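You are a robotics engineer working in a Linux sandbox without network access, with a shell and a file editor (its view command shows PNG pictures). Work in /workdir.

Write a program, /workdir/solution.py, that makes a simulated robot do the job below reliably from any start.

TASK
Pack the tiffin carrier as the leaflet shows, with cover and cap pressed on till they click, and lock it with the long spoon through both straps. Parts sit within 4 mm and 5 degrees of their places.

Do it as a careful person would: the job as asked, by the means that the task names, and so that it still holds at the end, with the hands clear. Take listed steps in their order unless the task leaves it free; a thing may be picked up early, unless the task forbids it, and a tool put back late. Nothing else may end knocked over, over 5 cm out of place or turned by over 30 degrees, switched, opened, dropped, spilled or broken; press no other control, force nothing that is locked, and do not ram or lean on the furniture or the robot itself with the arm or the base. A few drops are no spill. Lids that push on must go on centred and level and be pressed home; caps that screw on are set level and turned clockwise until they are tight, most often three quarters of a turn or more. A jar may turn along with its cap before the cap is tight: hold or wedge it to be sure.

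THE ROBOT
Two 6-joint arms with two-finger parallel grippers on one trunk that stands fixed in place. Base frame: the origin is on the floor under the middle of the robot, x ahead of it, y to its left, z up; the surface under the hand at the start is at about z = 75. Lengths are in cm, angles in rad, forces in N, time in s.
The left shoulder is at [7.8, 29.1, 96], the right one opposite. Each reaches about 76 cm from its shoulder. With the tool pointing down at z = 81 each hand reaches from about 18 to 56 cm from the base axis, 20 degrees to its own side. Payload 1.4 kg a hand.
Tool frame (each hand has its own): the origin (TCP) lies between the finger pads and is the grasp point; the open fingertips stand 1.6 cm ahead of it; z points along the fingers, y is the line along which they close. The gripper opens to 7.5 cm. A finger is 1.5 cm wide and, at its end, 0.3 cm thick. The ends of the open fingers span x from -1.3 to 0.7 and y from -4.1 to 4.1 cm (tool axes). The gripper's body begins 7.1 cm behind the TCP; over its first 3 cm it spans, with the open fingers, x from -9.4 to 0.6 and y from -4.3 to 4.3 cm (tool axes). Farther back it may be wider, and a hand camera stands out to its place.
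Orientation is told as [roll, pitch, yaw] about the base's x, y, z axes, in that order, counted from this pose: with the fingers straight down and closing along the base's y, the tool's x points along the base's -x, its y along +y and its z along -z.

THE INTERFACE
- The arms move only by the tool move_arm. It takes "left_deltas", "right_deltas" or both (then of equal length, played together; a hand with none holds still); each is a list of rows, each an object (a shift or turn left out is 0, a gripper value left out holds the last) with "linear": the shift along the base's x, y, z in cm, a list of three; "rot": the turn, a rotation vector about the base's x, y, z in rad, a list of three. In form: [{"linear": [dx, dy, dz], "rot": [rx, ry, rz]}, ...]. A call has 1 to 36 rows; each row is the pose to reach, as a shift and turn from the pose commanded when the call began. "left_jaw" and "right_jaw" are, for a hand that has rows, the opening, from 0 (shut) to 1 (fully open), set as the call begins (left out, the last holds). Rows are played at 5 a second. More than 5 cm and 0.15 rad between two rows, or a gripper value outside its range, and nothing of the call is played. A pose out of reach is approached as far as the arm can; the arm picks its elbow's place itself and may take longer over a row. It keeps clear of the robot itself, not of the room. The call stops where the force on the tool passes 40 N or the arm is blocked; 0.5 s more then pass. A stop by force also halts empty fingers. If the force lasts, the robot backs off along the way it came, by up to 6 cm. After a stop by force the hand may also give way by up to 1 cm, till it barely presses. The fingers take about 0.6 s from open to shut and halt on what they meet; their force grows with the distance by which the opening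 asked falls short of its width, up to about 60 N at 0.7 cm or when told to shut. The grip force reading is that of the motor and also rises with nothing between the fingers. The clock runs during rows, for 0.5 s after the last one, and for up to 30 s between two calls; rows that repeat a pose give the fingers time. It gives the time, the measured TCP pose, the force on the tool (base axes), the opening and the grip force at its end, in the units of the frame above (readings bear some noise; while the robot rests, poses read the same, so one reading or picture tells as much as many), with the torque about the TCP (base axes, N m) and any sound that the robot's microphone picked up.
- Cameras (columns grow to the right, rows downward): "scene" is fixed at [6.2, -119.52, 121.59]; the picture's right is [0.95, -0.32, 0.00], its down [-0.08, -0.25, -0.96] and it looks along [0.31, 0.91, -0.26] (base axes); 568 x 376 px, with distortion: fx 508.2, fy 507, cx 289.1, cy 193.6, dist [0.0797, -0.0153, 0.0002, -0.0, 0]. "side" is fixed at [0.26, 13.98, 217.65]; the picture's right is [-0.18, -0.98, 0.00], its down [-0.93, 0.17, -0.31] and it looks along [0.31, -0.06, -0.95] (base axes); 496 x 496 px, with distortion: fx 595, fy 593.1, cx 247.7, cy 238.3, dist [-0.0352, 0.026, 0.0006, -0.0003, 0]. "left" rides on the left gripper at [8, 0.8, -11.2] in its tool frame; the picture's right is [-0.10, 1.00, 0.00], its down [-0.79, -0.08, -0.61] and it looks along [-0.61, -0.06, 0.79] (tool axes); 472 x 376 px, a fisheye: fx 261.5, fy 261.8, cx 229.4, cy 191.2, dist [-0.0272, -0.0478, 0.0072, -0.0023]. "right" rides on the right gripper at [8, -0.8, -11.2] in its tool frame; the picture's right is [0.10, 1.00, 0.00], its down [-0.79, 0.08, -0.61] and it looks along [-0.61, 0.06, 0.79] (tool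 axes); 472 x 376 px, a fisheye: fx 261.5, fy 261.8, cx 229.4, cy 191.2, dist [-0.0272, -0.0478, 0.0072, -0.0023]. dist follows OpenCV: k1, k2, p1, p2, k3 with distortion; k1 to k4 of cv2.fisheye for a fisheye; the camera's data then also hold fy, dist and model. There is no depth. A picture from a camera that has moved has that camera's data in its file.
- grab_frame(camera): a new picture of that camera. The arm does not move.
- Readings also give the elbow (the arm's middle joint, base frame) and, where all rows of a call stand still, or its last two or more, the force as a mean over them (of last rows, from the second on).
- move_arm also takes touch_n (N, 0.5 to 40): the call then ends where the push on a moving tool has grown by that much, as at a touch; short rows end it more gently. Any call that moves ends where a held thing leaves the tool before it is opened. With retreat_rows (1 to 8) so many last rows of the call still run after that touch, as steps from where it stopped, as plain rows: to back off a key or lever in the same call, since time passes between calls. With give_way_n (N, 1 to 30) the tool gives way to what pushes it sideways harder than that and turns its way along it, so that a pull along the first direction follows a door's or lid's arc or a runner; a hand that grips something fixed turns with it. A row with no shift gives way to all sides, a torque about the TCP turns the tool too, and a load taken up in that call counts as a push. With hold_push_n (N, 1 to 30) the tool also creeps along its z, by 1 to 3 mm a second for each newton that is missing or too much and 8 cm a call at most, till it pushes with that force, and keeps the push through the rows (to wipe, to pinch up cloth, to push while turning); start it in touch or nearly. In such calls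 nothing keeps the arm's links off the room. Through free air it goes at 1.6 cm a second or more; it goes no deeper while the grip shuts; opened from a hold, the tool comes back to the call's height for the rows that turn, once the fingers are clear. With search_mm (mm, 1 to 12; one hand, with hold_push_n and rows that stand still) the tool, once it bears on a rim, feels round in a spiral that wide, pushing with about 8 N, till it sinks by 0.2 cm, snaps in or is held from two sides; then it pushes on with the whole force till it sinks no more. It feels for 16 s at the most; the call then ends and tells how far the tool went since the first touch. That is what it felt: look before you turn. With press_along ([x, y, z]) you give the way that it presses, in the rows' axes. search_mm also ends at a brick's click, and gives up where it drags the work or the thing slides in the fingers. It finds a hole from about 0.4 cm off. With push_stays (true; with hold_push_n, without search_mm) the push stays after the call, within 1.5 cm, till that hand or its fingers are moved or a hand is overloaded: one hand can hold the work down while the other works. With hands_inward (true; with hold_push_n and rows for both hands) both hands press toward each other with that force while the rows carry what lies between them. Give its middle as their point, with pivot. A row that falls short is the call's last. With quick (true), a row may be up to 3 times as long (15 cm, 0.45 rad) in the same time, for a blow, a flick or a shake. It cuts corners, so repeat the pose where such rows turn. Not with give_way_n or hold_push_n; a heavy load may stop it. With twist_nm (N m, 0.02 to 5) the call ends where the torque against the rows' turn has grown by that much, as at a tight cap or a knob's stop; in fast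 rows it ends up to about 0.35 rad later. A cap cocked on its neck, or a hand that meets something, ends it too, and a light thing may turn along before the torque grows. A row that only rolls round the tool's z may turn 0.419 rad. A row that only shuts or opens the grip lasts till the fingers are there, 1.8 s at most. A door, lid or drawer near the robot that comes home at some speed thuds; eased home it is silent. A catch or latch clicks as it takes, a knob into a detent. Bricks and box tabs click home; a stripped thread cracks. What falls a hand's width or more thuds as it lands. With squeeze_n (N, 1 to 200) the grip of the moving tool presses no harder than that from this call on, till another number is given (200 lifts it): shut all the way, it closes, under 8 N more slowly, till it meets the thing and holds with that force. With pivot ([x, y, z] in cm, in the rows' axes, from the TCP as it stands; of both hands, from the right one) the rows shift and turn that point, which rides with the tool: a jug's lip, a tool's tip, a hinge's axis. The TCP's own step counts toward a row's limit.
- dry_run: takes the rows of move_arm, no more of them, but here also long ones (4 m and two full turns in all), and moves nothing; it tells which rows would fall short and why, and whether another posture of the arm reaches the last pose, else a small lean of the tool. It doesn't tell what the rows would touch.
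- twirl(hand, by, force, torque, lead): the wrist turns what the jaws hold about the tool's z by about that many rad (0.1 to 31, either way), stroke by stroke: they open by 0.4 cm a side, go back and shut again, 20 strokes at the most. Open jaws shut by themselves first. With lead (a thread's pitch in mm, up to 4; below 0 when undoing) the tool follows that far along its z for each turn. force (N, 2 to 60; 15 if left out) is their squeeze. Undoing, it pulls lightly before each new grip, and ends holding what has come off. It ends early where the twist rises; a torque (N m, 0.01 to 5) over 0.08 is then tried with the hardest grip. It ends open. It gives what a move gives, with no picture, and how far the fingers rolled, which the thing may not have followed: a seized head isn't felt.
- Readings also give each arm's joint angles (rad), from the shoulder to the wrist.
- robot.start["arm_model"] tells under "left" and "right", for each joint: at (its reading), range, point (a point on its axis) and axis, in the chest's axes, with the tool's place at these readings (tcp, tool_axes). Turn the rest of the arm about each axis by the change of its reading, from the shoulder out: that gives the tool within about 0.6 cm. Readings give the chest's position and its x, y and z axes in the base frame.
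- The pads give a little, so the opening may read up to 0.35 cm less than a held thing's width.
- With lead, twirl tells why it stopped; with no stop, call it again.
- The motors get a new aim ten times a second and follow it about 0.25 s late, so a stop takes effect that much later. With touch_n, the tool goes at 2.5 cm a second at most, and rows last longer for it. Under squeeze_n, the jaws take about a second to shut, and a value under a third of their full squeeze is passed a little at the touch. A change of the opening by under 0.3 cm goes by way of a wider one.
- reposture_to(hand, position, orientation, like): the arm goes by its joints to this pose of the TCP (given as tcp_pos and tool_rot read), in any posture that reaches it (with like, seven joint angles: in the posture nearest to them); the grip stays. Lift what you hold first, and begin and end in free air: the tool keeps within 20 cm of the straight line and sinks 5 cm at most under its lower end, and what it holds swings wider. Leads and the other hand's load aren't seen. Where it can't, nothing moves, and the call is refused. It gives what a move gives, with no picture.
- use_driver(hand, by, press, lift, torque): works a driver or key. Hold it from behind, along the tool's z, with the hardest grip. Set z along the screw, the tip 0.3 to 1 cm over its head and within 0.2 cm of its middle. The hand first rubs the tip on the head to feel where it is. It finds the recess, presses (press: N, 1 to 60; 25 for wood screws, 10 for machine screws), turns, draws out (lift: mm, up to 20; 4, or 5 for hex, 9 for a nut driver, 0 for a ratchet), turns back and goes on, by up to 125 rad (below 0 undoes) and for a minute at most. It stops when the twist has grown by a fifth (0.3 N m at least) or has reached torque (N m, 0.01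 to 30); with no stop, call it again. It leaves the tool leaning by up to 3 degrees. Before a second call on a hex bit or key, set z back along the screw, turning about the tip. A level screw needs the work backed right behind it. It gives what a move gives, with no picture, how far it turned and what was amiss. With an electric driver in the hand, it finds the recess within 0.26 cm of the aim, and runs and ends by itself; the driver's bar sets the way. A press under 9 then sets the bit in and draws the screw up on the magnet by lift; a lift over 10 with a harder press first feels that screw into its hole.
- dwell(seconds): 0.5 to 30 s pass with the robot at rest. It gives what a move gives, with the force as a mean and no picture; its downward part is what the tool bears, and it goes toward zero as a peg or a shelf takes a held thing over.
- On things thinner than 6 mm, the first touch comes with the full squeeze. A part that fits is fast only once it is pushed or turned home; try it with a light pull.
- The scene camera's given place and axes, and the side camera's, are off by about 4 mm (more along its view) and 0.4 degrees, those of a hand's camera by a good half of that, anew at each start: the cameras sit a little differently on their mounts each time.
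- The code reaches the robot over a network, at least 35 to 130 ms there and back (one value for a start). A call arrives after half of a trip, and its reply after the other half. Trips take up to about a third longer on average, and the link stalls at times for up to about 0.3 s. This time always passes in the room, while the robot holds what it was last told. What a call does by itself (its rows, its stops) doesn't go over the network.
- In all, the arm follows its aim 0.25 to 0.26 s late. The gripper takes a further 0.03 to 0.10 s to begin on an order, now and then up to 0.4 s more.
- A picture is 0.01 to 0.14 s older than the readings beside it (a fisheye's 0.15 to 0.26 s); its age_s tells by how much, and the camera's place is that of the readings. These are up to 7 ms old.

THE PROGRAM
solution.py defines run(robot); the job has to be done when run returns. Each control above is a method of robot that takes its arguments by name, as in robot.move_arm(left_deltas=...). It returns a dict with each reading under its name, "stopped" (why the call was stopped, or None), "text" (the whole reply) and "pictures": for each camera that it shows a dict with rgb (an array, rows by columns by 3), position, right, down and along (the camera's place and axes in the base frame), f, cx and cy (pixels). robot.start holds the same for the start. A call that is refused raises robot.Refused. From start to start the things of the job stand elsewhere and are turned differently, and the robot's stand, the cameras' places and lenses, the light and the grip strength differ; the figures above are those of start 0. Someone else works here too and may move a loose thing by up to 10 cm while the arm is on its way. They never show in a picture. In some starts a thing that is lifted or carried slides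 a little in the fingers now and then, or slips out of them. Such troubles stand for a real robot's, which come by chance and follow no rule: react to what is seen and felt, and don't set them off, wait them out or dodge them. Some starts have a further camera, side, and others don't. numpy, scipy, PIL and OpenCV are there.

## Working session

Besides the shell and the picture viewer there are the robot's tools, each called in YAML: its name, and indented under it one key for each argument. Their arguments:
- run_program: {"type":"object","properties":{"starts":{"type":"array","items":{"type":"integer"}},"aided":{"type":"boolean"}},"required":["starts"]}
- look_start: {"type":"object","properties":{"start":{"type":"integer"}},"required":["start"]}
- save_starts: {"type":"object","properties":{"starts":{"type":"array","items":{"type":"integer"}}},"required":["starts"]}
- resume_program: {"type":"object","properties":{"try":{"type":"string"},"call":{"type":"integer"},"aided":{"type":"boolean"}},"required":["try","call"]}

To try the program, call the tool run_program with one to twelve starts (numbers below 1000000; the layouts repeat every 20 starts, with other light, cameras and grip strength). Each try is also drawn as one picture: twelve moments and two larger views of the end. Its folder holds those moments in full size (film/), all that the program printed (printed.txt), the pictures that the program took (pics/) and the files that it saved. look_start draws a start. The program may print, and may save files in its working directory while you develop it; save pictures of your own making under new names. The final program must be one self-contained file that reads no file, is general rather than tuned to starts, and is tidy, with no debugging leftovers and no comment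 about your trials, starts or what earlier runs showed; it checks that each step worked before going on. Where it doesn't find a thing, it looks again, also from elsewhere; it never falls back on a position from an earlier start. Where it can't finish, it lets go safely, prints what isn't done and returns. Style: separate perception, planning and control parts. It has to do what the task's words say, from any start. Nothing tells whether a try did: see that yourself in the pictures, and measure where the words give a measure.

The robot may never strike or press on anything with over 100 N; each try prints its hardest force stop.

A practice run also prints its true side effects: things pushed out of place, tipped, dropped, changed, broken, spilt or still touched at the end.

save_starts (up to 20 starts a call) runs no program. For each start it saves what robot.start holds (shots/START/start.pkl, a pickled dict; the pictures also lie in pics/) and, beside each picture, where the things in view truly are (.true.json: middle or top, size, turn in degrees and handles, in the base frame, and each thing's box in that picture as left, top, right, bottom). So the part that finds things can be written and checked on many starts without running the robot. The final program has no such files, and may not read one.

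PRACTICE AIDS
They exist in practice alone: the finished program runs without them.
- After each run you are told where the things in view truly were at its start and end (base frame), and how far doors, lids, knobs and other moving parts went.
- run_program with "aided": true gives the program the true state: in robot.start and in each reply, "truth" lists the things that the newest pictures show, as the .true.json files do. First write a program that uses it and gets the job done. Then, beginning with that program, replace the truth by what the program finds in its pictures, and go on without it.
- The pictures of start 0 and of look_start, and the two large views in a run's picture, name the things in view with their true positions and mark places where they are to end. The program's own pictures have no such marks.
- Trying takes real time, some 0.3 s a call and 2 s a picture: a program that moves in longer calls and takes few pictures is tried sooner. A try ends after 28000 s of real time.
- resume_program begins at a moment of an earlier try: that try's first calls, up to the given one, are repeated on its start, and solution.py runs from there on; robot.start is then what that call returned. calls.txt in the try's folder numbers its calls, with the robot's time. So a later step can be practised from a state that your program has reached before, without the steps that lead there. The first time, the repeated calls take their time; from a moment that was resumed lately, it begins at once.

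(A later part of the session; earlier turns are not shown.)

```bash
cd /workdir && cat src/k_arm.py src/l_rig.py src/m_watch.py
```

```text
# ======================================================================================
# Control 1: an arm that follows joint paths in spite of its friction.
# ======================================================================================

class Friction:
    """A moving joint stops short of its command by a load's share plus a drag against its way."""
    SCATTER = np.array([2.0, 2.8, 3.2, 3.0, 3.0, 2.5]) * 1e-3

    def __init__(self):
        self.terms = np.array([[0, 0, 0, 0, 0, 0], [5, 13, 11, 8.5, 7, 7.5]]).T * 1e-3
        self.spread = np.tile(np.diag([3e-3, 2.5e-3]) ** 2, (6, 1, 1))

    def lag(self, side):
        return self.terms[:, 0] + side * self.terms[:, 1]

    def doubt(self, load, drag=0.0):
        self.spread[:, 0, 0] += np.square(load)
        self.spread[:, 1, 1] += np.square(drag)

    def learn(self, lag, side, moved):
        for j in np.flatnonzero(moved):
            row = np.array([1.0, side[j]])
            variance = row @ self.spread[j] @ row + self.SCATTER[j] ** 2
            gain = self.spread[j] @ row / variance
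            self.terms[j] += gain * np.clip(lag[j] - row @ self.terms[j], -3 * np.sqrt(variance), 3 * np.sqrt(variance))
            self.spread[j] -= np.outer(gain, row @ self.spread[j])


class Arm:
    MOST_ROWS, FULL_OPENING, STILL = 36, 7.5, 0.002
    STIFFNESS = np.array([80, 80, 80, 10, 10, 10.0])

    def __init__(self, robot, hand):
        self.robot, self.hand = robot, hand
        self.kinematics = Kinematics(robot.start, hand)
        self.friction = Friction()
        self.side, self.bend, self.astray, self.clicked = np.zeros(6), np.zeros(6), False, False
        self.load, self.load_centre = 0.0, np.zeros(3)
        self.read(robot.start)
        self.command = self.joints.copy()

    def read(self, reply):
        def value(name):
            return reply[self.hand + '_' + name]
        self.reading = value('tcp_pos'), value('tool_rot'), value('joint angles')
        axes = Rotation.from_euler('xyz', value('tool_rot')).as_matrix() @ TOOL_DOWN
        self.joints = self.kinematics.solve(pose(value('tcp_pos'), axes))
        self.opening, self.force = float(value('opening')), np.array(value('force'), float)

    def posture(self):
        return Posture(self.joints, self.side, self.opening, self.load)

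    def send(self, commands, opening=None, **options):
        """Plays joint commands, one a row; returns why it stopped early, or None."""
        start = self.kinematics.tool(self.command)
        options[self.hand + '_deltas'] = [
            {'linear': (T[:3, 3] - start[:3, 3]).tolist(), 'rot': turn_of(T[:3, :3] @ start[:3, :3].T).tolist()}
            for T in self.kinematics.tool(np.array(commands))]
        if opening is not None:
            options[self.hand + '_jaw'] = float(np.clip(opening / self.FULL_OPENING, 0, 1))
        try:
            reply = self.robot.move_arm(**options)
        except self.robot.Refused as refusal:
            self.astray = True
            return str(refusal)
        self.read(reply)
        self.command = np.array(commands[-1])
        self.clicked |= bool(re.search(r'heard:.*(snap|click)', reply['text']))
        stopped = reply.get('stopped') or ('out of reach' in reply['text'] and 'the %s hand fell short' % self.hand)
        if stopped:
            self.command, self.bend, self.astray = self.joints.copy(), np.zeros(6), True
            self.friction.doubt(0.008)
        return stopped or None

    def lead_for(self, joints, force, point):
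        """How far the commands must lead the soft joints for an upward force (N) at a point of the tool."""
        tool, points, axes = self.kinematics.chain(joints)
        return 0.01 * force * np.cross(axes, apply(tool, point) - points)[:, 2] / self.STIFFNESS

    def follow(self, path, play, free=True, **options):
        """Leads each joint by its lag, play and load, so that the links follow the path. In free air the lags are learnt."""
        before, farthest = self.joints, self.joints + play * self.side
        command, commands, run = self.command - self.bend, [], np.zeros(6)
        for links in path:
            step = links - farthest
            moving = (np.abs(step) > self.STILL) | ((step * self.side > 0) & (run > 0))
            run = np.where(moving, np.where(step * self.side > 0, run, 0) + np.abs(step), run)
            self.side = np.where(moving, np.sign(step), self.side)
            farthest = np.where(moving, links, farthest)
            command = np.where(moving, links - play * self.side + self.friction.lag(self.side), command)
            self.bend = self.lead_for(links, 9.81 * self.load, self.load_centre)
            commands.append(command + self.bend)
        stopped = self.send(commands + commands[-1:], **options)
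        travel = min(1.0, float(np.linalg.norm(self.joints - before)))
        self.friction.doubt(2.5e-3 * np.sqrt(travel) + 2e-4, 1e-3 * np.sqrt(travel))
        if free and not stopped:
            self.friction.learn(command - self.joints, self.side, run > 0.007)
        return stopped

    def grip(self, opening, rows=4, **options):
        return self.send([self.command] * rows, opening, **options)

    def press(self, force, point):
        """Stays in place and presses down with a force (N) at a point of the tool."""
        bend = self.lead_for(self.joints, -force, point)
        commands = list(np.linspace(self.command, self.command + bend - self.bend, 7)[1:])
        self.bend = bend
        return self.send(commands + commands[-1:])

    def bear(self, load, centre=(0, 0, 0)):
        """From now on the hand carries this mass (kg), with its centre at this point of the tool."""
        self.friction.doubt(0.3 * self.lead_for(self.joints, 9.81 * (load - self.load), centre))
        self.load, self.load_centre = load, np.array(centre, float)

    def recall(self):
        """After a stop the commanded pose is unknown; this sets it to where the arm is."""
        position, orientation, like = self.reading
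        joints, self.astray = self.joints.copy(), False
        try:
            self.read(self.robot.reposture_to(hand=self.hand, position=position, orientation=orientation, like=like))
        except self.robot.Refused:
            return
        self.command, self.bend = joints, np.zeros(6)
        self.friction.terms[:, 0] = 0
        self.friction.doubt(0.004)


# ======================================================================================
# Control 2: moving the hands to true poses in the room, and looking.
# ======================================================================================

class Trouble(Exception):
    """A step did not go as planned and has to be taken up afresh."""


class Rig:
    SUBSETS = [list(joints) for count in (1, 2, 3, 4, 6) for joints in itertools.combinations(range(6), count)]

    def __init__(self, robot):
        self.robot = robot
        self.arms = {hand: Arm(robot, hand) for hand in HANDS}
        mounts = {hand: inverse(arm.kinematics.tool(arm.joints)) @ Picture(hand, robot.start['pictures'][hand]).given
                  for hand, arm in self.arms.items()}
        self.world = World({hand: arm.kinematics for hand, arm in self.arms.items()}, mounts, self.postures())
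        self.planner = Planner(self.world)

    def postures(self):
        return {hand: arm.posture() for hand, arm in self.arms.items()}

    def sync(self):
        self.world.assume(self.postures())

    def look(self, hand):
        picture = Picture(hand, self.robot.grab_frame(camera=hand)['pictures'][hand])
        arm = self.arms[hand]
        arm.joints = arm.kinematics.solve(picture.given @ inverse(self.world.mounts[hand]))
        self.sync()
        return View(picture, self.postures())

    def _links(self, hand, tools):
        """The joint angles, with their play but without the other errors, that bring the tool to true poses."""
        world, arm = self.world, self.arms[hand]
        joints = self.planner.joints(hand, tools)
        first, last = (world.joint_error(hand, Posture(at, np.zeros(6), 0, arm.load)) for at in (arm.joints, joints[-1]))
        return joints - first - np.linspace(0, 1, len(joints))[:, None] * (last - first)

    def _follow(self, hand, links, **options):
        stopped = self.arms[hand].follow(links, self.world.errors[hand][World.PLAY], **options)
        self.sync()
        return stopped

    def play(self, hand, tools, speed, **options):
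        """Moves through poses, the first of them the present one, at a speed in cm a row; returns why it stopped, or None."""
        links = self._links(hand, tools)
        effort = np.maximum(np.linalg.norm(np.diff(tools[:, :3, 3], axis=0), axis=1), 40 * np.linalg.norm(np.diff(links, axis=0), axis=1))
        way = np.append(0, np.cumsum(effort + 1e-9))
        parts = int(way[-1] / speed / 28) + 1
        rows = int(way[-1] / speed / parts) + 4
        pace = np.minimum(np.minimum(np.arange(rows) + 1, np.arange(rows)[::-1] + 1), 4)
        for part in range(parts):
            at = (part + np.cumsum(pace) / pace.sum()) * way[-1] / parts
            stopped = self._follow(hand, np.stack([np.interp(at, way, column) for column in links.T], -1), **options)
            if stopped:
                return stopped
        return None

    def line(self, hand, target, speed=1.5, **options):
        start = self.world.pose(hand)
        return self.play(hand, np.array([blend(start, target, s) for s in np.linspace(0, 1, 12)]), speed, **options)

    def go(self, hand, target, speed=1.5, **options):
        stopped = self.line(hand, target, speed, **options)
        if stopped:
            raise Trouble(stopped)

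    def sweep(self, hand, target):
        """Moves high above everything, where no route is needed."""
        start, end = (self.planner.joints(hand, tool) for tool in (self.world.pose(hand), target))
        self.play(hand, self.world.stand(hand) @ self.world.kinematics[hand].tool(np.linspace(start, end, 12)), 3.2)

    def steady(self, hand):
        if self.arms[hand].astray:
            self.arms[hand].recall()
            self.sync()

    def travel(self, hand, target, opening=None):
        arm = self.arms[hand]
        self.steady(hand)
        tools = self.planner.route(hand, target, max(arm.opening, opening or 0))
        if tools is None:
            raise Trouble('no clear way for the %s hand' % hand)
        stopped = self.play(hand, tools, 2.2 if arm.load else 3.2, opening=opening)
        if stopped:
            raise Trouble(stopped)

    def grip(self, hand, opening, **options):
        stopped = self.arms[hand].grip(opening, **options)
        self.sync()
        return stopped

    def press(self, hand, force, point):
        stopped = self.arms[hand].press(force, point)
        self.sync()
        return stopped

    def offset(self, hand, target, focus):
        """The twist, at a pose that rides with the tool, that is still missing to a target."""
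        return twist_between(self.world.pose(hand) @ focus, target @ focus)

    def trim(self, hand, target, focus, tolerances, onward, tries=10):
        """Sticking joints can't creep: backs off those that matter and brings them up again, from the side that suits the way onward.
        Tells whether the hand had to move."""
        arm, world = self.arms[hand], self.world
        for attempt in range(tries + 1):
            miss = self.offset(hand, target, focus) / tolerances
            jacobian = arm.kinematics.jacobian(arm.joints)
            coming = np.linalg.solve(jacobian, np.append(world.pose(hand)[:3, :3].T @ onward, np.zeros(3)))
            slopes = adjoint(inverse(focus)) @ jacobian / np.array(tolerances)[:, None]
            best, steps = miss @ miss, None
            if best < 1 + 0.3 * attempt or attempt == tries:
                break
            for subset in self.SUBSETS:
                part = slopes[:, subset]
                step = np.linalg.solve(part.T @ part + np.eye(len(subset)) / 0.05 ** 2, part.T @ miss)
                cost = np.square(miss - part @ step).sum() + 0.3 * np.square(part * Friction.SCATTER[subset]).sum()
                if cost < best:
                    best, steps = cost, np.zeros(6)
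                    steps[subset] = step
            if steps is None:
                break
            sides = np.where(np.abs(coming) > 0.004, np.sign(coming), np.where(np.abs(steps) > 0.009, np.sign(steps), arm.side + (arm.side == 0)))
            goal = arm.joints + world.errors[hand][World.PLAY] * arm.side + steps
            back = np.where(steps == 0, 0, np.where(steps * sides > 0.009, steps, 0.011 * sides))
            stopped = self._follow(hand, [goal - share * back for share in (1, 1, 0.6, 0.3, 0)])
            if stopped:
                raise Trouble(stopped)
        return attempt > 0


# ======================================================================================
# Control 3: keeping track of the things.
# ======================================================================================

SURVEY = [(24, 46, 103, 0.2, 0.12), (36, 38, 102, 0.0, 0.5), (26, 20, 103, 0.1, 0.1), (35, 10, 102, -0.15, 0.5), (27, 6, 102, -0.6, 0.15)]
SEARCH_ORDER = BOARDS + ('lid', 'cap', 'dal', 'rice', 'bread', 'cover', 'pot', 'frame', 'spoon')


def survey_pose(hand, x, y, z, yaw, lean):
    side = 1 if hand == 'left' else -1
    return pose((x, side * y, z), tool_axes(side * yaw, lean))


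class Watch:
    def __init__(self, rig):
        self.rig, self.world, self.planner, self.finder = rig, rig.world, rig.planner, Finder(rig.world)
        self.lost = set()

    def park(self, hand):
        target = survey_pose(hand, *SURVEY[0])
        if np.linalg.norm((self.world.pose(hand) - target)[:3, 3]) > 5:
            self.rig.travel(hand, target)

    def survey(self, shift=0.0):
        """Views of the whole work place from high above it."""
        views = []
        self.rig.sweep('right', survey_pose('right', *SURVEY[0]))
        for hand, stops in (('left', SURVEY[::-1]), ('right', SURVEY)):
            for x, y, z, yaw, lean in stops:
                self.rig.sweep(hand, survey_pose(hand, x + shift, y, z, yaw, lean + 0.03 * shift))
                views.append(self.rig.look(hand))
        return views

    def discover(self):
        views = []
        for shift in (0, 3, -3):
            views += self.survey(shift)
            for name in SEARCH_ORDER:
                if name not in self.world.local and not self.finder.find(name, views) and name in BOARDS:
                    break
            if len(self.world.local) == len(SEARCH_ORDER):
                self.planner.fixtures = apply(self.world.pose('spoon'), SPOON_RESTS)
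                return
            self.rig.sweep('right', survey_pose('right', *SURVEY[0]))
        raise Trouble('not found: ' + ', '.join(name for name in SEARCH_ORDER if name not in self.world.local))

    def track(self, view, name):
        """Fits a thing where it is expected, or near there if that is plainly better; returns the agreement, None if out of sight."""
        world = self.world
        fit = world.fit(view, name)
        if fit is None:
            return None
        for size in (0.25, 0.8):
            if agreement(fit) > 0.86 or world.parent[name] not in (None, *HANDS):
                break
            trial = world.copy()
            trial.shake(name, size)
            wider = trial.fit(view, name)
            if agreement(wider) > max(agreement(fit) + 0.08, 0.68) and wider.count > 0.7 * fit.count:
                world.adopt(trial)
                fit = wider
        if agreement(fit) > GOOD:
            world.accept(view, name, fit)
        return agreement(fit)

    def observe(self, view, names):
        """Follows the named things closely and the others as far as they agree; returns the agreements of the named ones."""
        world = self.world
        agreements = [self.track(view, name) or 0.0 for name in names]
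        for name in [name for name in world.local if name not in names and name not in self.lost]:
            fit = world.fit(view, name)
            if agreement(fit) > 0.7:
                world.accept(view, name, fit)
            elif fit and fit.share() < 0.4 and fit.count > 60 and world.parent[name] is None and name not in BOARDS + ('frame',):
                if not self.finder.find(name, [view], world.pose(name)[:3, 3]):
                    self.lost.add(name)
        return agreements

    def glance(self, hands, *names):
        """Looks with these hands; returns the named things that none of them saw."""
        best = np.max([self.observe(self.rig.look(hand), names) for hand in hands], 0)
        return [name for name, value in zip(names, best) if value <= GOOD]

    def views_of(self, point, distance, count):
        """Views of a point from different sides, one after the other, by the nearer free hand first."""
        free = [hand for hand in HANDS if not self.world.children(hand)]
        for hand in sorted(free, key=lambda h: np.linalg.norm(self.world.kinematics[h].base - point)):
            if other_hand(hand) in free:
                self.park(other_hand(hand))
            for tool in self.planner.viewpoints(hand, point, distance, count):
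                if self.planner.route(hand, tool, self.rig.arms[hand].opening) is not None:
                    self.rig.travel(hand, tool)
                    yield self.rig.look(hand)

    def locate(self, name):
        """Looks for a thing that is not where it was, first around there and then everywhere; tells whether it was found."""
        place, views = self.world.pose(name)[:3, 3], []
        high = name == 'frame' or self.finder.in_carrier(name, place)
        for view in self.views_of(place + Z * high * (TABLE + 6 - place[2]), 26, 3):
            views.append(view)
            if len(views) > 1 and self.finder.find(name, views, place):
                return True
        if not self.world.held():
            for hand in HANDS:
                self.park(hand)
            views += self.survey()
        return self.finder.find(name, views, place) or self.finder.find(name, views)

    def catch_up(self):
        """Finds the lost things again, the frame first; the loose ones can wait while a hand is full."""
        for name in sorted(self.lost, key=lambda name: name != 'frame'):
            if name == 'frame' or not self.world.held():
                if not self.locate(name):
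                    raise Trouble('the %s was not found' % name)
                self.lost.discard(name)
                if name != 'frame' and self.world.pose(name)[2, 3] > TABLE + 0.1 and self.finder.in_carrier(name, self.world.pose(name)[:3, 3]):
                    self.world.attach(name, SEATS[name][0])
```

```bash
cd /workdir && cat src/n_fitting.py src/o_handling.py src/p_job.py; cat tmp/harness.py tmp/devsol.sh tmp/build.sh
```

```text
# ======================================================================================
# Control 4: bringing a held part to its seat, by sight.
# ======================================================================================

class Fitting:
    STRIDE, SHORT, DEEP, TRIES = 3.5, 0.5, 0.9, 6
    FORCES = (7, 13, 20, 27)

    def __init__(self, watch, transfer):
        self.watch, self.rig, self.world = watch, watch.rig, watch.world
        self.name, self.hand, self.base = transfer.name, transfer.hand, SEATS[transfer.name][0]
        self.seat = inverse(self.world.pose(self.base)) @ transfer.goal
        self.way, self.length = unit(run_up(self.name)), float(np.linalg.norm(run_up(self.name)))
        self.eyes = [self.hand]

    def aim(self, distance):
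        """The tool's pose that has the part this far before its seat."""
        return self.world.pose(self.base) @ self.seat @ pose(self.way * distance) @ inverse(self.world.local[self.name])

    def misses(self, points):
        """How far some points of the part are from their places."""
        return apply(inverse(self.world.pose(self.base) @ self.seat) @ self.world.pose(self.name), points) - points

    def ahead(self, points=np.zeros((1, 3))):
        return float((self.misses(points) @ self.way).max())

    def on_the_way(self):
        miss = self.misses(np.zeros(3))
        return np.linalg.norm(miss - self.ahead() * self.way) < 1.5 and -1 < self.ahead() < self.length

    def look(self):
        unseen = self.watch.glance(self.eyes, *dict.fromkeys((self.name, 'frame', self.base)))
        if self.name in unseen:
            raise Trouble('the %s is not seen in the hand' % self.name)
        return not {'frame', self.base} <= set(unseen)

    def move(self, distance, speed=0.6):
        touching = distance < gates_of(self.name)[0][0]
        stopped = self.rig.line(self.hand, self.aim(distance), speed, free=not touching)
        if stopped:
            raise Trouble(stopped)
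        if touching:
            self.world.shake('frame', 0.04)
            self.world.shake(self.name, 0.04)
        self.look()

    def advance(self, distance):
        for step in np.linspace(self.ahead(), distance, int(abs(self.ahead() - distance) / self.STRIDE) + 2)[1:]:
            self.move(step)
            if self.ahead() > step + 1.0:
                raise Trouble('the %s is held up' % self.name)

    def pass_gate(self, gate, points):
        """Lines up before a narrow place and goes in; backs off and lines up again if the part is held up."""
        if self.ahead(points) < gate - 0.35:
            return
        if self.name == 'spoon':
            tolerances = (0.3, 0.1, 0.05, 0.06, 0.02, 0.02)
        else:
            tolerances = (0.06, 0.06, 0.3, 0.025, 0.025, 0.5) if self.name in ROUND else (0.05, 0.15, 0.3, 0.03, 0.02, 0.03)
        for _ in range(self.TRIES):
            self.advance(gate + self.SHORT)
            for _ in range(3):
                focus = self.world.local[self.name] @ pose(points.mean(0))
                onward = -(self.world.pose(self.name)[:3, :3] @ self.way)
                if not self.rig.trim(self.hand, self.aim(gate + self.SHORT), focus, tolerances, onward):
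                    break
                self.look()
            self.move(max(gate - self.DEEP, -0.3), 0.35)
            if self.ahead(points) < gate - 0.35:
                return
        raise Trouble('the %s does not go in' % self.name)

    def press(self):
        """Presses ever harder till the part clicks, then eases off."""
        arm, centre = self.rig.arms[self.hand], self.world.local[self.name][:3, 3]
        for force in self.FORCES:
            if arm.clicked or self.rig.press(self.hand, force, centre):
                break
        if not arm.astray:
            self.rig.press(self.hand, 1.0, centre)
        if not arm.clicked:
            raise Trouble('the %s did not click' % self.name)

    def bring_in(self):
        rig, arm = self.rig, self.rig.arms[self.hand]
        if not self.on_the_way():
            rig.travel(self.hand, self.aim(self.length))
            self.world.shake(self.name, 0.08)
            self.world.shake('frame', 0.04)
        if self.name == 'spoon':
            self.post_lookout()
        if not self.look():
            self.watch.lost.add('frame')
            raise Trouble('the carrier is not where it was')
        arm.clicked = False
        for gate, points in gates_of(self.name):
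            self.pass_gate(gate, points)
        if self.ahead() > 1.0:
            self.advance(0.6)
        if self.name == 'spoon':
            for _ in range(self.TRIES):
                if abs(self.ahead()) > 0.12:
                    self.move(0, 0.35)
            return
        arm.bear(0.0)
        self.move(-0.3, 0.35)
        if self.ahead() > 0.35:
            raise Trouble('the %s does not go home' % self.name)
        if self.name in PRESSED:
            self.press()

    def withdraw(self):
        if self.on_the_way():
            self.rig.go(self.hand, self.world.pose(self.hand) @ self.world.local[self.name] @ pose(self.way * (self.length - self.ahead()))
                        @ inverse(self.world.local[self.name]), 0.6, free=False)

    def post_lookout(self):
        """Has the other hand's camera watch the slots from the side."""
        world, planner, other = self.world, self.rig.planner, other_hand(self.hand)
        seat = world.pose(self.base) @ self.seat
        swept = np.vstack([planner.arm_points(self.hand) - seat[:3, 0] * gone for gone in np.linspace(0, self.ahead(), 4)])
        for tool in planner.viewpoints(other, seat[:3, 3], 21, 3, seat[:3, 0], swept):
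            if planner.route(other, tool, self.rig.arms[other].opening) is not None:
                self.rig.travel(other, tool)
                self.eyes = [other, self.hand]
                return


# ======================================================================================
# Control 5: taking things up and putting them down.
# ======================================================================================

class Handling:
    def __init__(self, watch):
        self.watch, self.rig, self.world, self.planner = watch, watch.rig, watch.world, watch.planner
        self.fitting, self.clicked, self.put_down = None, set(), set()

    def confirm(self, hand, name):
        self.world.shake(name, 0.08)
        if self.watch.glance([hand], name):
            self.watch.lost.add(name)
            raise Trouble('the %s is not where it was' % name)

    def holds(self, hand, name):
        return max(0.12, WIDTHS[name] - 1.0) < self.rig.arms[hand].opening < WIDTHS[name] + 0.6

    def is_home(self, name):
        """Whether a part was last seen at its seat, and clicked if it has to."""
        if self.world.parent[name] != SEATS[name][0] or name in self.watch.lost or (name in PRESSED and name not in self.clicked):
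            return False
        shift, turned = seat_error(name, self.world.local[name])
        return name in PRESSED or (shift < 0.36 and turned < 0.075)

    def pick(self, transfer):
        rig, world, name, hand, grip = self.rig, self.world, transfer.name, transfer.hand, transfer.grip

        def above(height):
            return world.pose(name) @ pose(Z * height) @ grip
        self.watch.park(other_hand(hand))
        clear = cloud_of(name)[:, 2].max() - apply(grip, (0.7, 0, 1.6))[2] + 0.8
        top = max(self.planner.lift(name), clear + 1)
        rig.travel(hand, above(top), WIDTHS[name] + GRIP_SPARE)
        self.confirm(hand, name)
        for height in np.linspace(top, clear, int((top - clear) / 5.5) + 2)[1:]:
            rig.go(hand, above(height))
            self.confirm(hand, name)
        rig.trim(hand, above(clear), np.eye(4), (0.15, 0.1, 0.3, 0.03, 0.03, 0.02), -Z)
        rig.go(hand, above(0.9), 0.8)
        shallow = name == 'spoon' and apply(grip, (0.7, 0, 1.6))[2] > -0.4
        rig.go(hand, above(-0.25 if shallow else 0), 0.5, free=not shallow)
        rig.grip(hand, 0)
        if not self.holds(hand, name):
            self.watch.lost.add(name)
            raise Trouble('the fingers missed the %s' % name)
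        loose = world.parent[name] is None
        world.attach(name, hand)
        world.shake(name, 0.15)
        rig.arms[hand].bear(MASSES[name], apply(world.local[name], Z))
        if loose:
            rig.go(hand, shifted(world.pose(hand), Z * (1.2 if name == 'frame' else 2.5)), 0.8)
        if self.watch.glance([hand], name):
            raise Trouble('the %s is not seen in the hand' % name)

    def release(self, hand, name, parent):
        rig, world = self.rig, self.world
        world.attach(name, parent)
        rig.arms[hand].bear(0.0)
        rig.grip(hand, rig.arms[hand].opening + RELEASE_SPARE)
        world.shake(name, 0.1)

    def set_down(self, transfer):
        rig, world, name, hand = self.rig, self.world, transfer.name, transfer.hand

        def above(height):
            return shifted(transfer.goal, Z * height) @ inverse(world.local[name])
        rig.travel(hand, above(1.5))
        self.watch.glance([hand], name)
        if free_room(name, transfer.goal[None], self.planner.obstacles())[0] < 0.5:
            raise Trouble('the spot for the %s is no longer free' % name)
        rig.go(hand, above(0.3), 0.5)
        rig.arms[hand].bear(0.0)
        rig.go(hand, above(-0.3), 0.4, free=False)
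        self.release(hand, name, None)
        self.put_down.add(name)
        if name == 'spoon':
            world.lower(name, 0.3)
        rig.go(hand, shifted(world.pose(hand), Z * Planner.HOVER))
        self.confirm(hand, name)
        world.settle(name)

    def seat(self, transfer):
        self.fitting = Fitting(self.watch, transfer)
        self.fitting.bring_in()
        self.leave_seated()

    def leave_seated(self):
        """Lets go of a part at its seat, draws the hand away and looks how the part sits."""
        fitting, self.fitting = self.fitting, None
        name, hand = fitting.name, fitting.hand
        if self.rig.arms[hand].clicked:
            self.clicked.add(name)
        self.release(hand, name, fitting.base)
        unseen = self.watch.glance(fitting.eyes, name, 'frame')
        self.rig.go(hand, shifted(self.world.pose(hand), Z * self.planner.lift(name)), 1.0)
        if name in self.watch.glance(fitting.eyes, name, 'frame') and name in unseen:
            self.watch.lost.add(name)

    def recover(self):
        """After a trouble: finds out what the hands still hold, and gets them up into free air."""
        rig, world = self.rig, self.world
        for hand in HANDS:
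            rig.steady(hand)
            for name in world.children(hand):
                rig.grip(hand, 0)
                if not self.holds(hand, name):
                    rig.arms[hand].bear(0.0)
                    world.lower(name, 3.0)
                    self.watch.lost.add(name)
        fitting = self.fitting
        if fitting and world.parent[fitting.name] == fitting.hand:
            if fitting.name in PRESSED and rig.arms[fitting.hand].clicked:
                self.leave_seated()
            else:
                fitting.withdraw()
        self.fitting = None
        for hand in HANDS:
            if not world.children(hand):
                rig.grip(hand, max(rig.arms[hand].opening, 1.5))
                rise = self.planner.headroom(hand)
                if rise > 0:
                    rig.go(hand, shifted(world.pose(hand), Z * rise), 1.0)


# ======================================================================================
# The job.
# ======================================================================================

class Job:
    ATTEMPTS = 14

    def __init__(self, robot):
        self.rig = Rig(robot)
        self.world, self.planner, self.watch = self.rig.world, self.rig.planner, Watch(self.rig)
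        self.hands = Handling(self.watch)
        self.todo, self.transfer = list(ORDER), None

    def run(self):
        try:
            self.watch.discover()
            self.persist(self.place_frame)
            while self.todo:
                self.persist(self.pack, self.todo[0])
                del self.todo[0]
            self.persist(self.inspect)
        except Trouble as trouble:
            print('Stopped:', trouble)
            self.let_go()
        print('Not done: ' + ', '.join(self.todo) if self.todo else 'The carrier is packed and locked.')

    def persist(self, step, *arguments):
        """Repeats a step till it reports that its aim is met, clearing up after each trouble."""
        troubled = False
        for _ in range(self.ATTEMPTS):
            try:
                if troubled:
                    self.hands.recover()
                    troubled = False
                self.watch.catch_up()
                if step(*arguments):
                    return
            except Trouble as trouble:
                print('Taking it up again:', trouble)
                troubled = True
                if self.transfer:
                    self.planner.distrust(self.transfer)
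                    self.transfer = None
        raise Trouble('too many attempts')

    def carry_out(self, transfer):
        self.transfer = transfer
        if transfer is None:
            raise Trouble('no way to go on was found')
        if self.world.parent[transfer.name] not in HANDS:
            self.hands.pick(transfer)
            if transfer.final:
                return
        if transfer.final:
            self.hands.seat(transfer)
        else:
            self.hands.set_down(transfer)
        self.transfer = None

    def place_frame(self):
        """Gets the frame to a place where all parts can be brought to it."""
        if self.transfer is None and 'frame' in self.hands.put_down and self.planner.stands_level('frame'):
            return True
        transfer = self.planner.toward_station()
        if transfer is None and self.world.parent['frame'] is None:
            return True
        self.carry_out(transfer)
        return False

    def pack(self, name):
        if self.hands.is_home(name):
            return True
        self.carry_out(self.planner.toward_seat(name))
        return False

    def inspect(self):
        """A last look at the finished carrier, with the hands clear of it."""
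        if not self.pack('spoon'):
            return False
        for view in self.watch.views_of(self.world.pose('lid')[:3, 3], 24, 1):
            self.watch.observe(view, ['frame', 'lid', 'spoon'])
        for hand in HANDS:
            self.watch.park(hand)
        self.todo = [name for name in ORDER if not self.hands.is_home(name)]
        return 'spoon' not in self.todo

    def let_go(self):
        """Puts down whatever is held and takes both hands away."""
        for _ in range(3):
            try:
                self.hands.recover()
                for name in self.world.held():
                    self.carry_out(self.planner.to_spot(name))
                for hand in HANDS:
                    self.watch.park(hand)
                return
            except Trouble as trouble:
                print('While letting go:', trouble)


def run(robot):
    Job(robot).run()
from dev import *
import dev, traceback
class Spy:
    def __init__(s,robot,base=0):
        s.r=robot; s.n=base; s.start=robot.start; s.Refused=robot.Refused; s.truth={}; s.log=open('calls.log','a'); s.pics=0; s.things=None
    def __getattr__(s,k):
        f=getattr(s.r,k)
        def g(**kw):
            s.n+=1; r=f(**kw)
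            if r.get('truth'):
                tr=r['truth']; s.things=tr['things'] if isinstance(tr,dict) else tr; s.truth=true_poses(s.things)
            if k=='grab_frame': s.pics+=1
            else:
                h='left' if 'left_deltas' in kw or kw.get('hand')=='left' else 'right'
                snd=[l for l in r['text'].split('\n') if l.strip() and not re.match(r'(time_s|(left|right)_[a-z_ ]*|chest [a-z]*|truth|\w+ joints allow.*of):',l)]+([r['stopped']] if r.get('stopped') else [])
                print(s.n,k[:4],h[0],len(kw.get(h+'_deltas',[])),{a:b for a,b in kw.items() if 'deltas' not in a and b is not None} or '',r[h+'_tcp_pos'],r[h+'_force'],r[h+'_opening'],np.array(r[h+'_joint angles'])[[0,1,3,4,5,6]] if snd else '',snd or '',file=s.log,flush=True)
            s.last=r
            return r
        return g
    def __reduce__(s): return (dict,())
SPY=None; JOB=None
def log(*a): print(*a,file=SPY.log if SPY else sys.stdout,flush=True)
_fit=World.fit; _obs=Watch.observe
def observe(self,view,names):
    fits={}; tried={}
    def rec(w,v,n):
        f=_fit(w,v,n)
        if f is not None and (n not in fits or agreement(f)>agreement(fits[n])+.08): fits[n]=f; tried[n]=tried.get(n,-1)+1
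        return f
    World.fit=rec
    try: q=_obs(self,view,names)
    finally: World.fit=_fit
    W=self.world; s=''
    for n,f in fits.items(): s+=' %s%s %.2f/%d/%.0f'%(n,'*'*tried[n],f.share(),f.count,f.surprise)
    log(SPY.n,'look',view.hand[0],s)
    os.makedirs('dbg',exist_ok=True)
    pickle.dump((view.hand,view.picture.data,{n:(f.relative,f.scan.edges.points,f.hits) for n,f in fits.items()},{n:W.pose(n) for n in list(W.local)+list(HANDS)},W.camera(view.hand),getattr(SPY,'things',None),view.postures),open('dbg/%03d.pkl'%SPY.n,'wb'))
    return q
Watch.observe=observe
_pi=Picture.__init__
def pinit(self,camera,data): _pi(self,camera,data); self.data=data
Picture.__init__=pinit
def after(cls,meth,fn):
    old=getattr(cls,meth)
    def new(self,*a,**k):
        r=old(self,*a,**k); fn(self,r,*a); return r
    setattr(cls,meth,new)
def before(cls,meth,fn):
    old=getattr(cls,meth)
    def new(self,*a,**k):
        fn(self,*a); return old(self,*a,**k)
    setattr(cls,meth,new)
def state(F,r=None):
    rel,sp=F.world.between(F.base,F.name); k=[1,1,1,100,100,100]
    log('      ',F.name,twist_between(F.seat,rel)*k,'sd',np.sqrt(np.diag(sp))*k,('tip',F.misses(SPOON_TIP*X)) if F.name=='spoon' else '')
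after(Fitting,'look',state)
before(Handling,'pick',lambda J,t:log('== pick',t.name,t.hand,'%.1f'%t.cost,'final' if t.final else t.goal[:3,3]))
after(Handling,'pick',lambda J,r,t:(log('   held',twist_between(inverse(t.grip),J.world.local[t.name])),checkpoint(JOB,t=t)))
after(Handling,'seat',lambda J,r,t:log('== seated',t.name,J.world.local[t.name][:3,3],'%.3f'%tilt_of(J.world.local[t.name]),SPY.truth.get(t.name,[np.eye(4)])[0][:3,3]-SPY.truth.get('frame',[np.eye(4)])[0][:3,3]))
after(Handling,'seat',lambda J,r,t:checkpoint(JOB))
after(Handling,'set_down',lambda J,r,t:checkpoint(JOB))
after(Watch,'discover',lambda J,r:checkpoint(JOB))
before(Handling,'recover',lambda J:checkpoint(JOB))
after(Finder,'find',lambda F,r,n,*a:log('== find',n,r,F.world.pose(n)[:3,3] if r else '') if len(F.world.local)==11 or not r else None)
_ti=Trouble.__init__
def tinit(self,*a): _ti(self,*a); log('!! TROUBLE',*a)
Trouble.__init__=tinit
def checkpoint(job,**extra):
    os.makedirs('ck',exist_ok=True); pickle.dump((job,extra),open('ck/%03d.pkl'%SPY.n,'wb')); log('[ck %d]'%SPY.n)
def begin(robot,resume=None):
    global SPY,JOB
    if resume is None:
        SPY=Spy(robot); JOB=Job(SPY); return JOB,{}
    run,n=resume; SPY=Spy(robot,n)
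    job,extra=pickle.load(open('/workdir/runs/%s/ck/%03d.pkl'%(run,n),'rb')); job.rig.robot=SPY
    for a in job.rig.arms.values(): a.robot=SPY
    if not hasattr(job,'hands'):
        job.hands=Handling(job.watch); job.transfer=None; job.planner.__init__(job.world); job.todo=[n for n in ORDER if job.world.parent[n] in (None,)+HANDS]; job.hands.clicked={n for n in PRESSED if n not in job.todo}
    JOB=job
    return job,extra
def go_on(job):
    job.watch.discover=lambda:None
    if len(job.todo)<len(ORDER) or job.world.parent['dal']: job.place_frame=lambda:True
    job.run()
_gs=lambda self:{k:v for k,v in self.__dict__.items() if k not in ('discover','place_frame')}
Job.__getstate__=_gs; Watch.__getstate__=_gs
def spy(): return SPY
#!/bin/bash
# devsol.sh  [RUN CALL]
if [ -z "$1" ]; then
cat > /workdir/solution.py <<F
import sys; sys.path.insert(0,'/workdir/tmp')
from harness import *
def run(robot):
    job,_=begin(robot); job.run()
F
else
cat > /workdir/solution.py <<F
import sys; sys.path.insert(0,'/workdir/tmp')
from harness import *
def run(robot):
    job,_=begin(robot,('$1',$2)); go_on(job)
F
fi
#!/bin/bash
cat /workdir/src/*.py > /workdir/solution.py; python3 -m pyflakes /workdir/solution.py 2>/dev/null; wc /workdir/solution.py
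```

View /workdir/start0/pics/000_side.png

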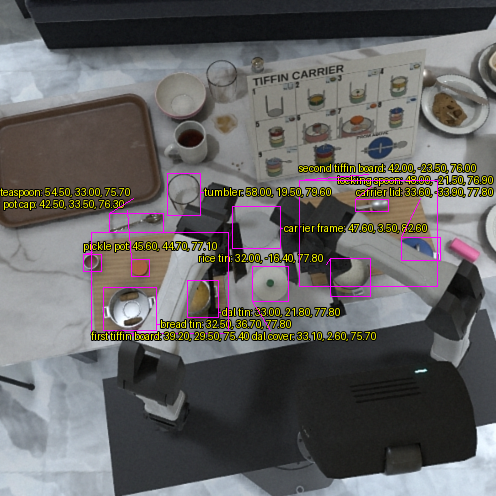

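```bash
cd /workdir && ls; ls runs | tail -20; ls runs/025_start21; cat tmp/dev.py tmp/show.py tmp/zoom.py tmp/ed.py tmp/q2.py tmp/s3.py tmp/s4.py tmp/gates.py
```

```text
pics
runs
shots
solution.py
src
start0
tmp
013_start21
013_start23
014_start23
015_start23
016_start23
017_start23
018_start9
019_start21
019_start23
020_start23
021_start23
022_start0
023_start23
024_start3
025_start20
025_start21
025_start22
025_start24
025_start26
025_start29
calls.log
calls.txt
ck
dbg
film
film.png
pics
printed.txt
solution.py
import sys,glob,pickle,json,time,os
_src=''.join(open(f).read() for f in sorted(glob.glob('/workdir/src/*.py')))
open('/workdir/tmp/_all.py','w').write(_src)
exec(compile(_src,'/workdir/tmp/_all.py','exec'))
np.set_printoptions(precision=2,suppress=True,linewidth=170)
NAMES={'carrier frame':'frame','dal tin':'dal','rice tin':'rice','bread tin':'bread','carrier lid':'lid','dal cover':'cover','pot cap':'cap','pickle pot':'pot','locking spoon':'spoon','first tiffin board':'board1','second tiffin board':'board2'}
def true_poses(things):
    out={}
    for t in things:
        n=NAMES.get(t['name'])
        if n is None: continue
        c=np.array(t['centre'],float)
        if n.startswith('board'): c[2]=75
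        elif n=='spoon': c[2]=76.95
        else: c[2]-=t['size'][2]/2
        out[n]=(upright(c,np.radians(t['yaw'])),t.get('tilt',0))
    return out
def truth_of(start):
    th=[]
    for f in glob.glob(f'/workdir/shots/{start%20}/pics/*.true.json'): th+=json.load(open(f))['things']
    d=true_poses(th)
    if start%20==9: d['board1']=(upright([50.8,11,75],-np.pi/2),0)
    return d
def draw(pic,fits,k=3,crop=False,flip=True,size=None):
    im=cv2.resize(np.clip(pic.raw*1.15,0,255).astype(np.uint8),None,fx=k,fy=k,interpolation=cv2.INTER_CUBIC); A=[]
    for f in fits:
        if f is None: continue
        px=pic.project(apply(f.relative,f.scan.edges.points)); A.append(px)
        for p,h in zip(px,f.hits):
            cv2.circle(im,tuple(int(v) for v in np.rint(((p+.5)*k-.5)*8)),8 if k<5 else 10,(0,255,0) if h>0.5 else (255,0,0),-1,cv2.LINE_AA,3)
    if crop and A:
        A=np.vstack(A); c=(A.min(0)+A.max(0))/2; h=(A.max(0)-A.min(0)).max()/2+8
        lo=np.maximum(((c-h)*k).astype(int),0); hi=((c+h)*k).astype(int); im=im[lo[1]:hi[1],lo[0]:hi[0]]
    if size: s=size/max(im.shape[:2]); im=cv2.resize(im,None,fx=s,fy=s,interpolation=cv2.INTER_AREA)
    return im[::-1,::-1].copy() if flip and pic.fisheye else im
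def grid(ims,n,path='/workdir/tmp/a.jpg'):
    ims=list(ims)
    h=max(i.shape[0] for i in ims); w=max(i.shape[1] for i in ims)
    ims=[np.pad(i,((0,h-i.shape[0]),(0,w-i.shape[1]),(0,0))) for i in ims]
    while len(ims)%n: ims.append(np.zeros_like(ims[0]))
    cv2.imwrite(path,np.vstack([np.hstack(ims[i:i+n]) for i in range(0,len(ims),n)])[:,:,::-1],[cv2.IMWRITE_JPEG_QUALITY,92])
def label(im,t):
    im=np.ascontiguousarray(im); cv2.putText(im,t,(4,16),0,0.5,(0,0,0),3); cv2.putText(im,t,(4,16),0,0.5,(255,255,0),1); return im
def read_tool(r,h): return pose(r[h+'_tcp_pos'],Rotation.from_euler('xyz',r[h+'_tool_rot']).as_matrix()@TOOL_DOWN)
def survey_data(st,run='01[01]'):
    S,log=pickle.load(open(glob.glob(f'/workdir/runs/{run}_start{st}/log.pkl')[0],'rb'))
    K={h:Kinematics(S,h) for h in HANDS}
    mounts={h:inverse(read_tool(S,h))@Picture(h,S['pictures'][h]).given for h in HANDS}
    views=[]
    for h,p,q,side,op,oq in log:
        pic=Picture(h,p); o='left' if h=='right' else 'right'
        qq=K[h].solve(pic.given@inverse(mounts[h]))
        v=View(pic,{h:Posture(qq,side,op),o:Posture(oq,np.zeros(6),7.5)}); v.q=q; views.append(v)
    return World(K,mounts,views[0].postures),views
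def load_pic(path):
    d=json.load(open(path[:-4]+'.json')); d['rgb']=cv2.imread(path)[:,:,::-1]; return Picture(path[:-4].split('_')[-1],d)
def run_views(run,count=10):
    """fresh world and survey views of a harness run"""
    import harness
    job,_=pickle.load(open(sorted(glob.glob(f'/workdir/runs/{run}/ck/*.pkl'))[0],'rb')); K,mounts=job.world.kinematics,job.world.mounts
    po={h:Posture(K[h].solve(survey_pose(h,*SURVEY[0])),np.zeros(6),7.5) for h in HANDS}; views=[]
    for f in [f for f in sorted(glob.glob(f'/workdir/runs/{run}/pics/*.png')) if '/000_' not in f][:count]:
        pic=load_pic(f); h=pic.camera; q=K[h].solve(pic.given@inverse(mounts[h]))
        po=dict(po); po[h]=Posture(q,np.sign(q-po[h].joints),7.5); views.append(View(pic,po))
    return World(K,mounts,views[0].postures),views
from dev import *
run=sys.argv[1]; ims=[]; k=float(os.environ.get('K',1.3)); cols=int(os.environ.get('C',3))
fs=sorted(glob.glob(f'/workdir/runs/{run}/dbg/*.pkl'))
if len(sys.argv)>2: fs=[f for f in fs if int(f[-7:-4]) in map(int,sys.argv[2:])]
for f in fs:
    h,data,fits,poses,C,things,po=pickle.load(open(f,'rb')); pic=Picture(h,data)
    im=cv2.resize(np.clip(pic.raw*1.15,0,255).astype(np.uint8),None,fx=k,fy=k,interpolation=cv2.INTER_CUBIC)
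    if not os.environ.get('RAW'):
      for n,(rel,pts,hits) in fits.items():
        for p,hh in zip(pic.project(apply(rel,pts)),hits): cv2.circle(im,tuple(int(v) for v in np.rint(((p+.5)*k-.5)*8)),6,(0,255,0) if hh>0.5 else (255,0,0),-1,cv2.LINE_AA,3)
    ims.append(label(im[::-1,::-1],f[-7:-4]+' '+h))
grid(ims,min(cols,len(ims)))
from dev import *
ims=[]; size=int(os.environ.get('S',620))
for a in sys.argv[1:]:
    run,n,name=a.split(':'); h,data,fits,poses,C,things,po=pickle.load(open(f'/workdir/runs/{run}/dbg/%03d.pkl'%int(n),'rb')); pic=Picture(h,data)
    names=name.split(','); px={m:pic.project(apply(fits[m][0],fits[m][1])) for m in names if m in fits}
    A=px[names[0]] if names[0] in px else pic.project(apply(inverse(C)@poses[names[0]],cloud_of(names[0])))
    c=(A.min(0)+A.max(0))/2; r=(A.max(0)-A.min(0)).max()/2*float(os.environ.get('Z',1))+8; k=size/2/r
    M=np.array([[-k,0,size/2+k*c[0]],[0,-k,size/2+k*c[1]]])
    im=cv2.warpAffine((np.clip(pic.raw/255*1.1,0,1)**0.8*255).astype(np.uint8),M,(size,size),flags=cv2.INTER_CUBIC)
    if not os.environ.get('RAW'):
      for m in px:
        for p,hh in zip(px[m]@M[:,:2].T+M[:,2],fits[m][2]): cv2.circle(im,tuple(int(v) for v in np.rint(p*8)),9,(0,255,0) if hh>0.5 else (255,0,0),-1,cv2.LINE_AA,3)
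    ims.append(label(im,a))
grid(ims,min(len(ims),int(os.environ.get('C',3))))
def sub(f,a,b,n=1):
    f='/workdir/'+f if '/' in f else [p for p in __import__('glob').glob('/workdir/src/*.py') if p.split('/')[-1].startswith(f)][0]
    s=open(f).read(); assert a in s,(f,a); assert n==0 or s.count(a)==1,(f,a,s.count(a)); open(f,'w').write(s.replace(a,b))
from dev import *
from multiprocessing import Pool
def one(st):
    W,views=survey_data(st); E,L=pickle.load(open('cal.pkl','rb'))[st]; W.errors=E
    for n,T in L.items(): W.put(n,T,spread_of(.05,.05,.003,.01))
    P=Planner(W); P.fixtures=apply(W.pose('spoon'),SPOON_RESTS); out='%2d '%(st%20); t0=time.time()
    def do(t):
        if t.final: b=SEATS[t.name][0]; W.put(t.name,inverse(W.pose(b))@t.goal,spread_of(.05,.05,.003,.01),b)
        else: W.put(t.name,t.goal,spread_of(.05,.05,.003,.01)); t.name=='spoon' and W.lower('spoon',.3)
        return ' %s%s:%.1f'%(t.name,t.hand[0].upper(),t.cost)+('' if t.final else '->(%.0f,%.0f,%.0f,%.0f)'%(*t.goal[:3,3],np.degrees(yaw_of(t.goal))))
    for _ in range(4):
        t=P.toward_station()
        if t is None: break
        out+=do(t)
        if t.name=='frame': break
    out+=' |'
    for n in ORDER:
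        for _ in range(3):
            t=P.toward_seat(n)
            if t is None: out+=' %s NONE'%n; b=SEATS[n][0]; W.put(n,seat_poses(n)[0],spread_of(.05,.05,.003,.01),b); break
            out+=do(t)
            if t.final: break
    return out+' %.0fs'%(time.time()-t0)
if __name__=='__main__':
    with Pool(2) as p:
        for r in p.imap(one,[20+int(a) for a in sys.argv[1:]] or range(20,40)): print(r,flush=True)
from dev import *
from multiprocessing import Pool
_t=Finder._test; EV=[]
def test(self,trial,name,*a):
    e=_t(self,trial,name,*a); EV.append((e,trial.pose(name)[:3,3])); return e
Finder._test=test
def one(st):
    W,views=survey_data(st); tr=truth_of(st); F=Finder(W); s='%d'%st; t=time.time()
    for n in SEARCH_ORDER:
        EV.clear(); ok=F.find(n,views)
        if not ok: s+=' %s MISSING'%n; continue
        p=W.pose(n)[:3,3]; ri=[e for e,q in EV if np.linalg.norm(q-p)>3]
        s+=' %s %.1f'%(n[:3],max(e for e,q in EV))+('(%.1f)'%max(ri) if ri and max(ri)>0.1 and n not in BOARDS else '')
    if 'board2' in W.local and W.local['board1'][1,3]<W.local['board2'][1,3]: tr['board1'],tr['board2']=tr['board2'],tr['board1']
    s+=' %.0fs'%(time.time()-t)
    for n in W.local:
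        T=W.pose(n); d=(T-tr[n][0])[:3,3]; dy=0 if n in ROUND else wrap(yaw_of(T)-yaw_of(tr[n][0]),2*np.pi if n=='spoon' else np.pi); dt=np.degrees(tilt_of(T))-tr[n][1]
        if np.linalg.norm(d)>0.8 or abs(dy)>0.06 or abs(dt)>3: s+='\n    BAD %s %s yaw %.2f tilt %.0f/%.0f'%(n,d,dy,np.degrees(tilt_of(T)),tr[n][1])
    print(s,flush=True); return W
if __name__=='__main__':
  sts=[int(a) for a in sys.argv[1:]] or range(20,40)
  with Pool(2) as p: R=p.map(one,sts,1)
  if len(sts)==20: pickle.dump(dict(zip(sts,R)),open('worlds.pkl','wb'))
from dev import *
_t=Finder._test
def test(self,trial,name,top,view,rel,views):
    e=_t(self,trial,name,top,view,rel,views)
    if name=='spoon': print('%.2f'%e,trial.pose(name)[:3,3],'%.0f'%np.degrees(yaw_of(trial.pose(name))),views.index(view))
    return e
Finder._test=test
W,views=run_views(sys.argv[1]); F=Finder(W)
for n in SEARCH_ORDER: F.find(n,views)
ims=[]
for i in map(int,sys.argv[2:]):
    W.assume(views[i].postures); ims.append(draw(views[i].picture,[W.fit(views[i],'spoon')],k=1.4))
grid(ims,2)
from dev import *
rows=[]
for f in sorted(glob.glob('/workdir/runs/%s/calls.log'%sys.argv[1])):
    prev=None
    for l in open(f):
        m=re.match(r' +(dal|rice|bread|lid|cover|pot|cap) \[([^\]]*)\]',l)
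        if not m: continue
        n=m[1]; v=np.array(m[2].split(),float); g=gates_of(n)[0][0]
        if prev is not None and prev[0]==n and prev[1][2]>g+0.1 and v[2]<g+0.08 and (len(sys.argv)<3 or n in sys.argv[2:]):
            print(f.split('/')[3][-2:],'%-5s'%n,'ok  ' if v[2]<g-0.35 else 'FAIL',prev[1]-g*np.eye(6)[2],v-g*np.eye(6)[2])
        prev=(n,v)
```

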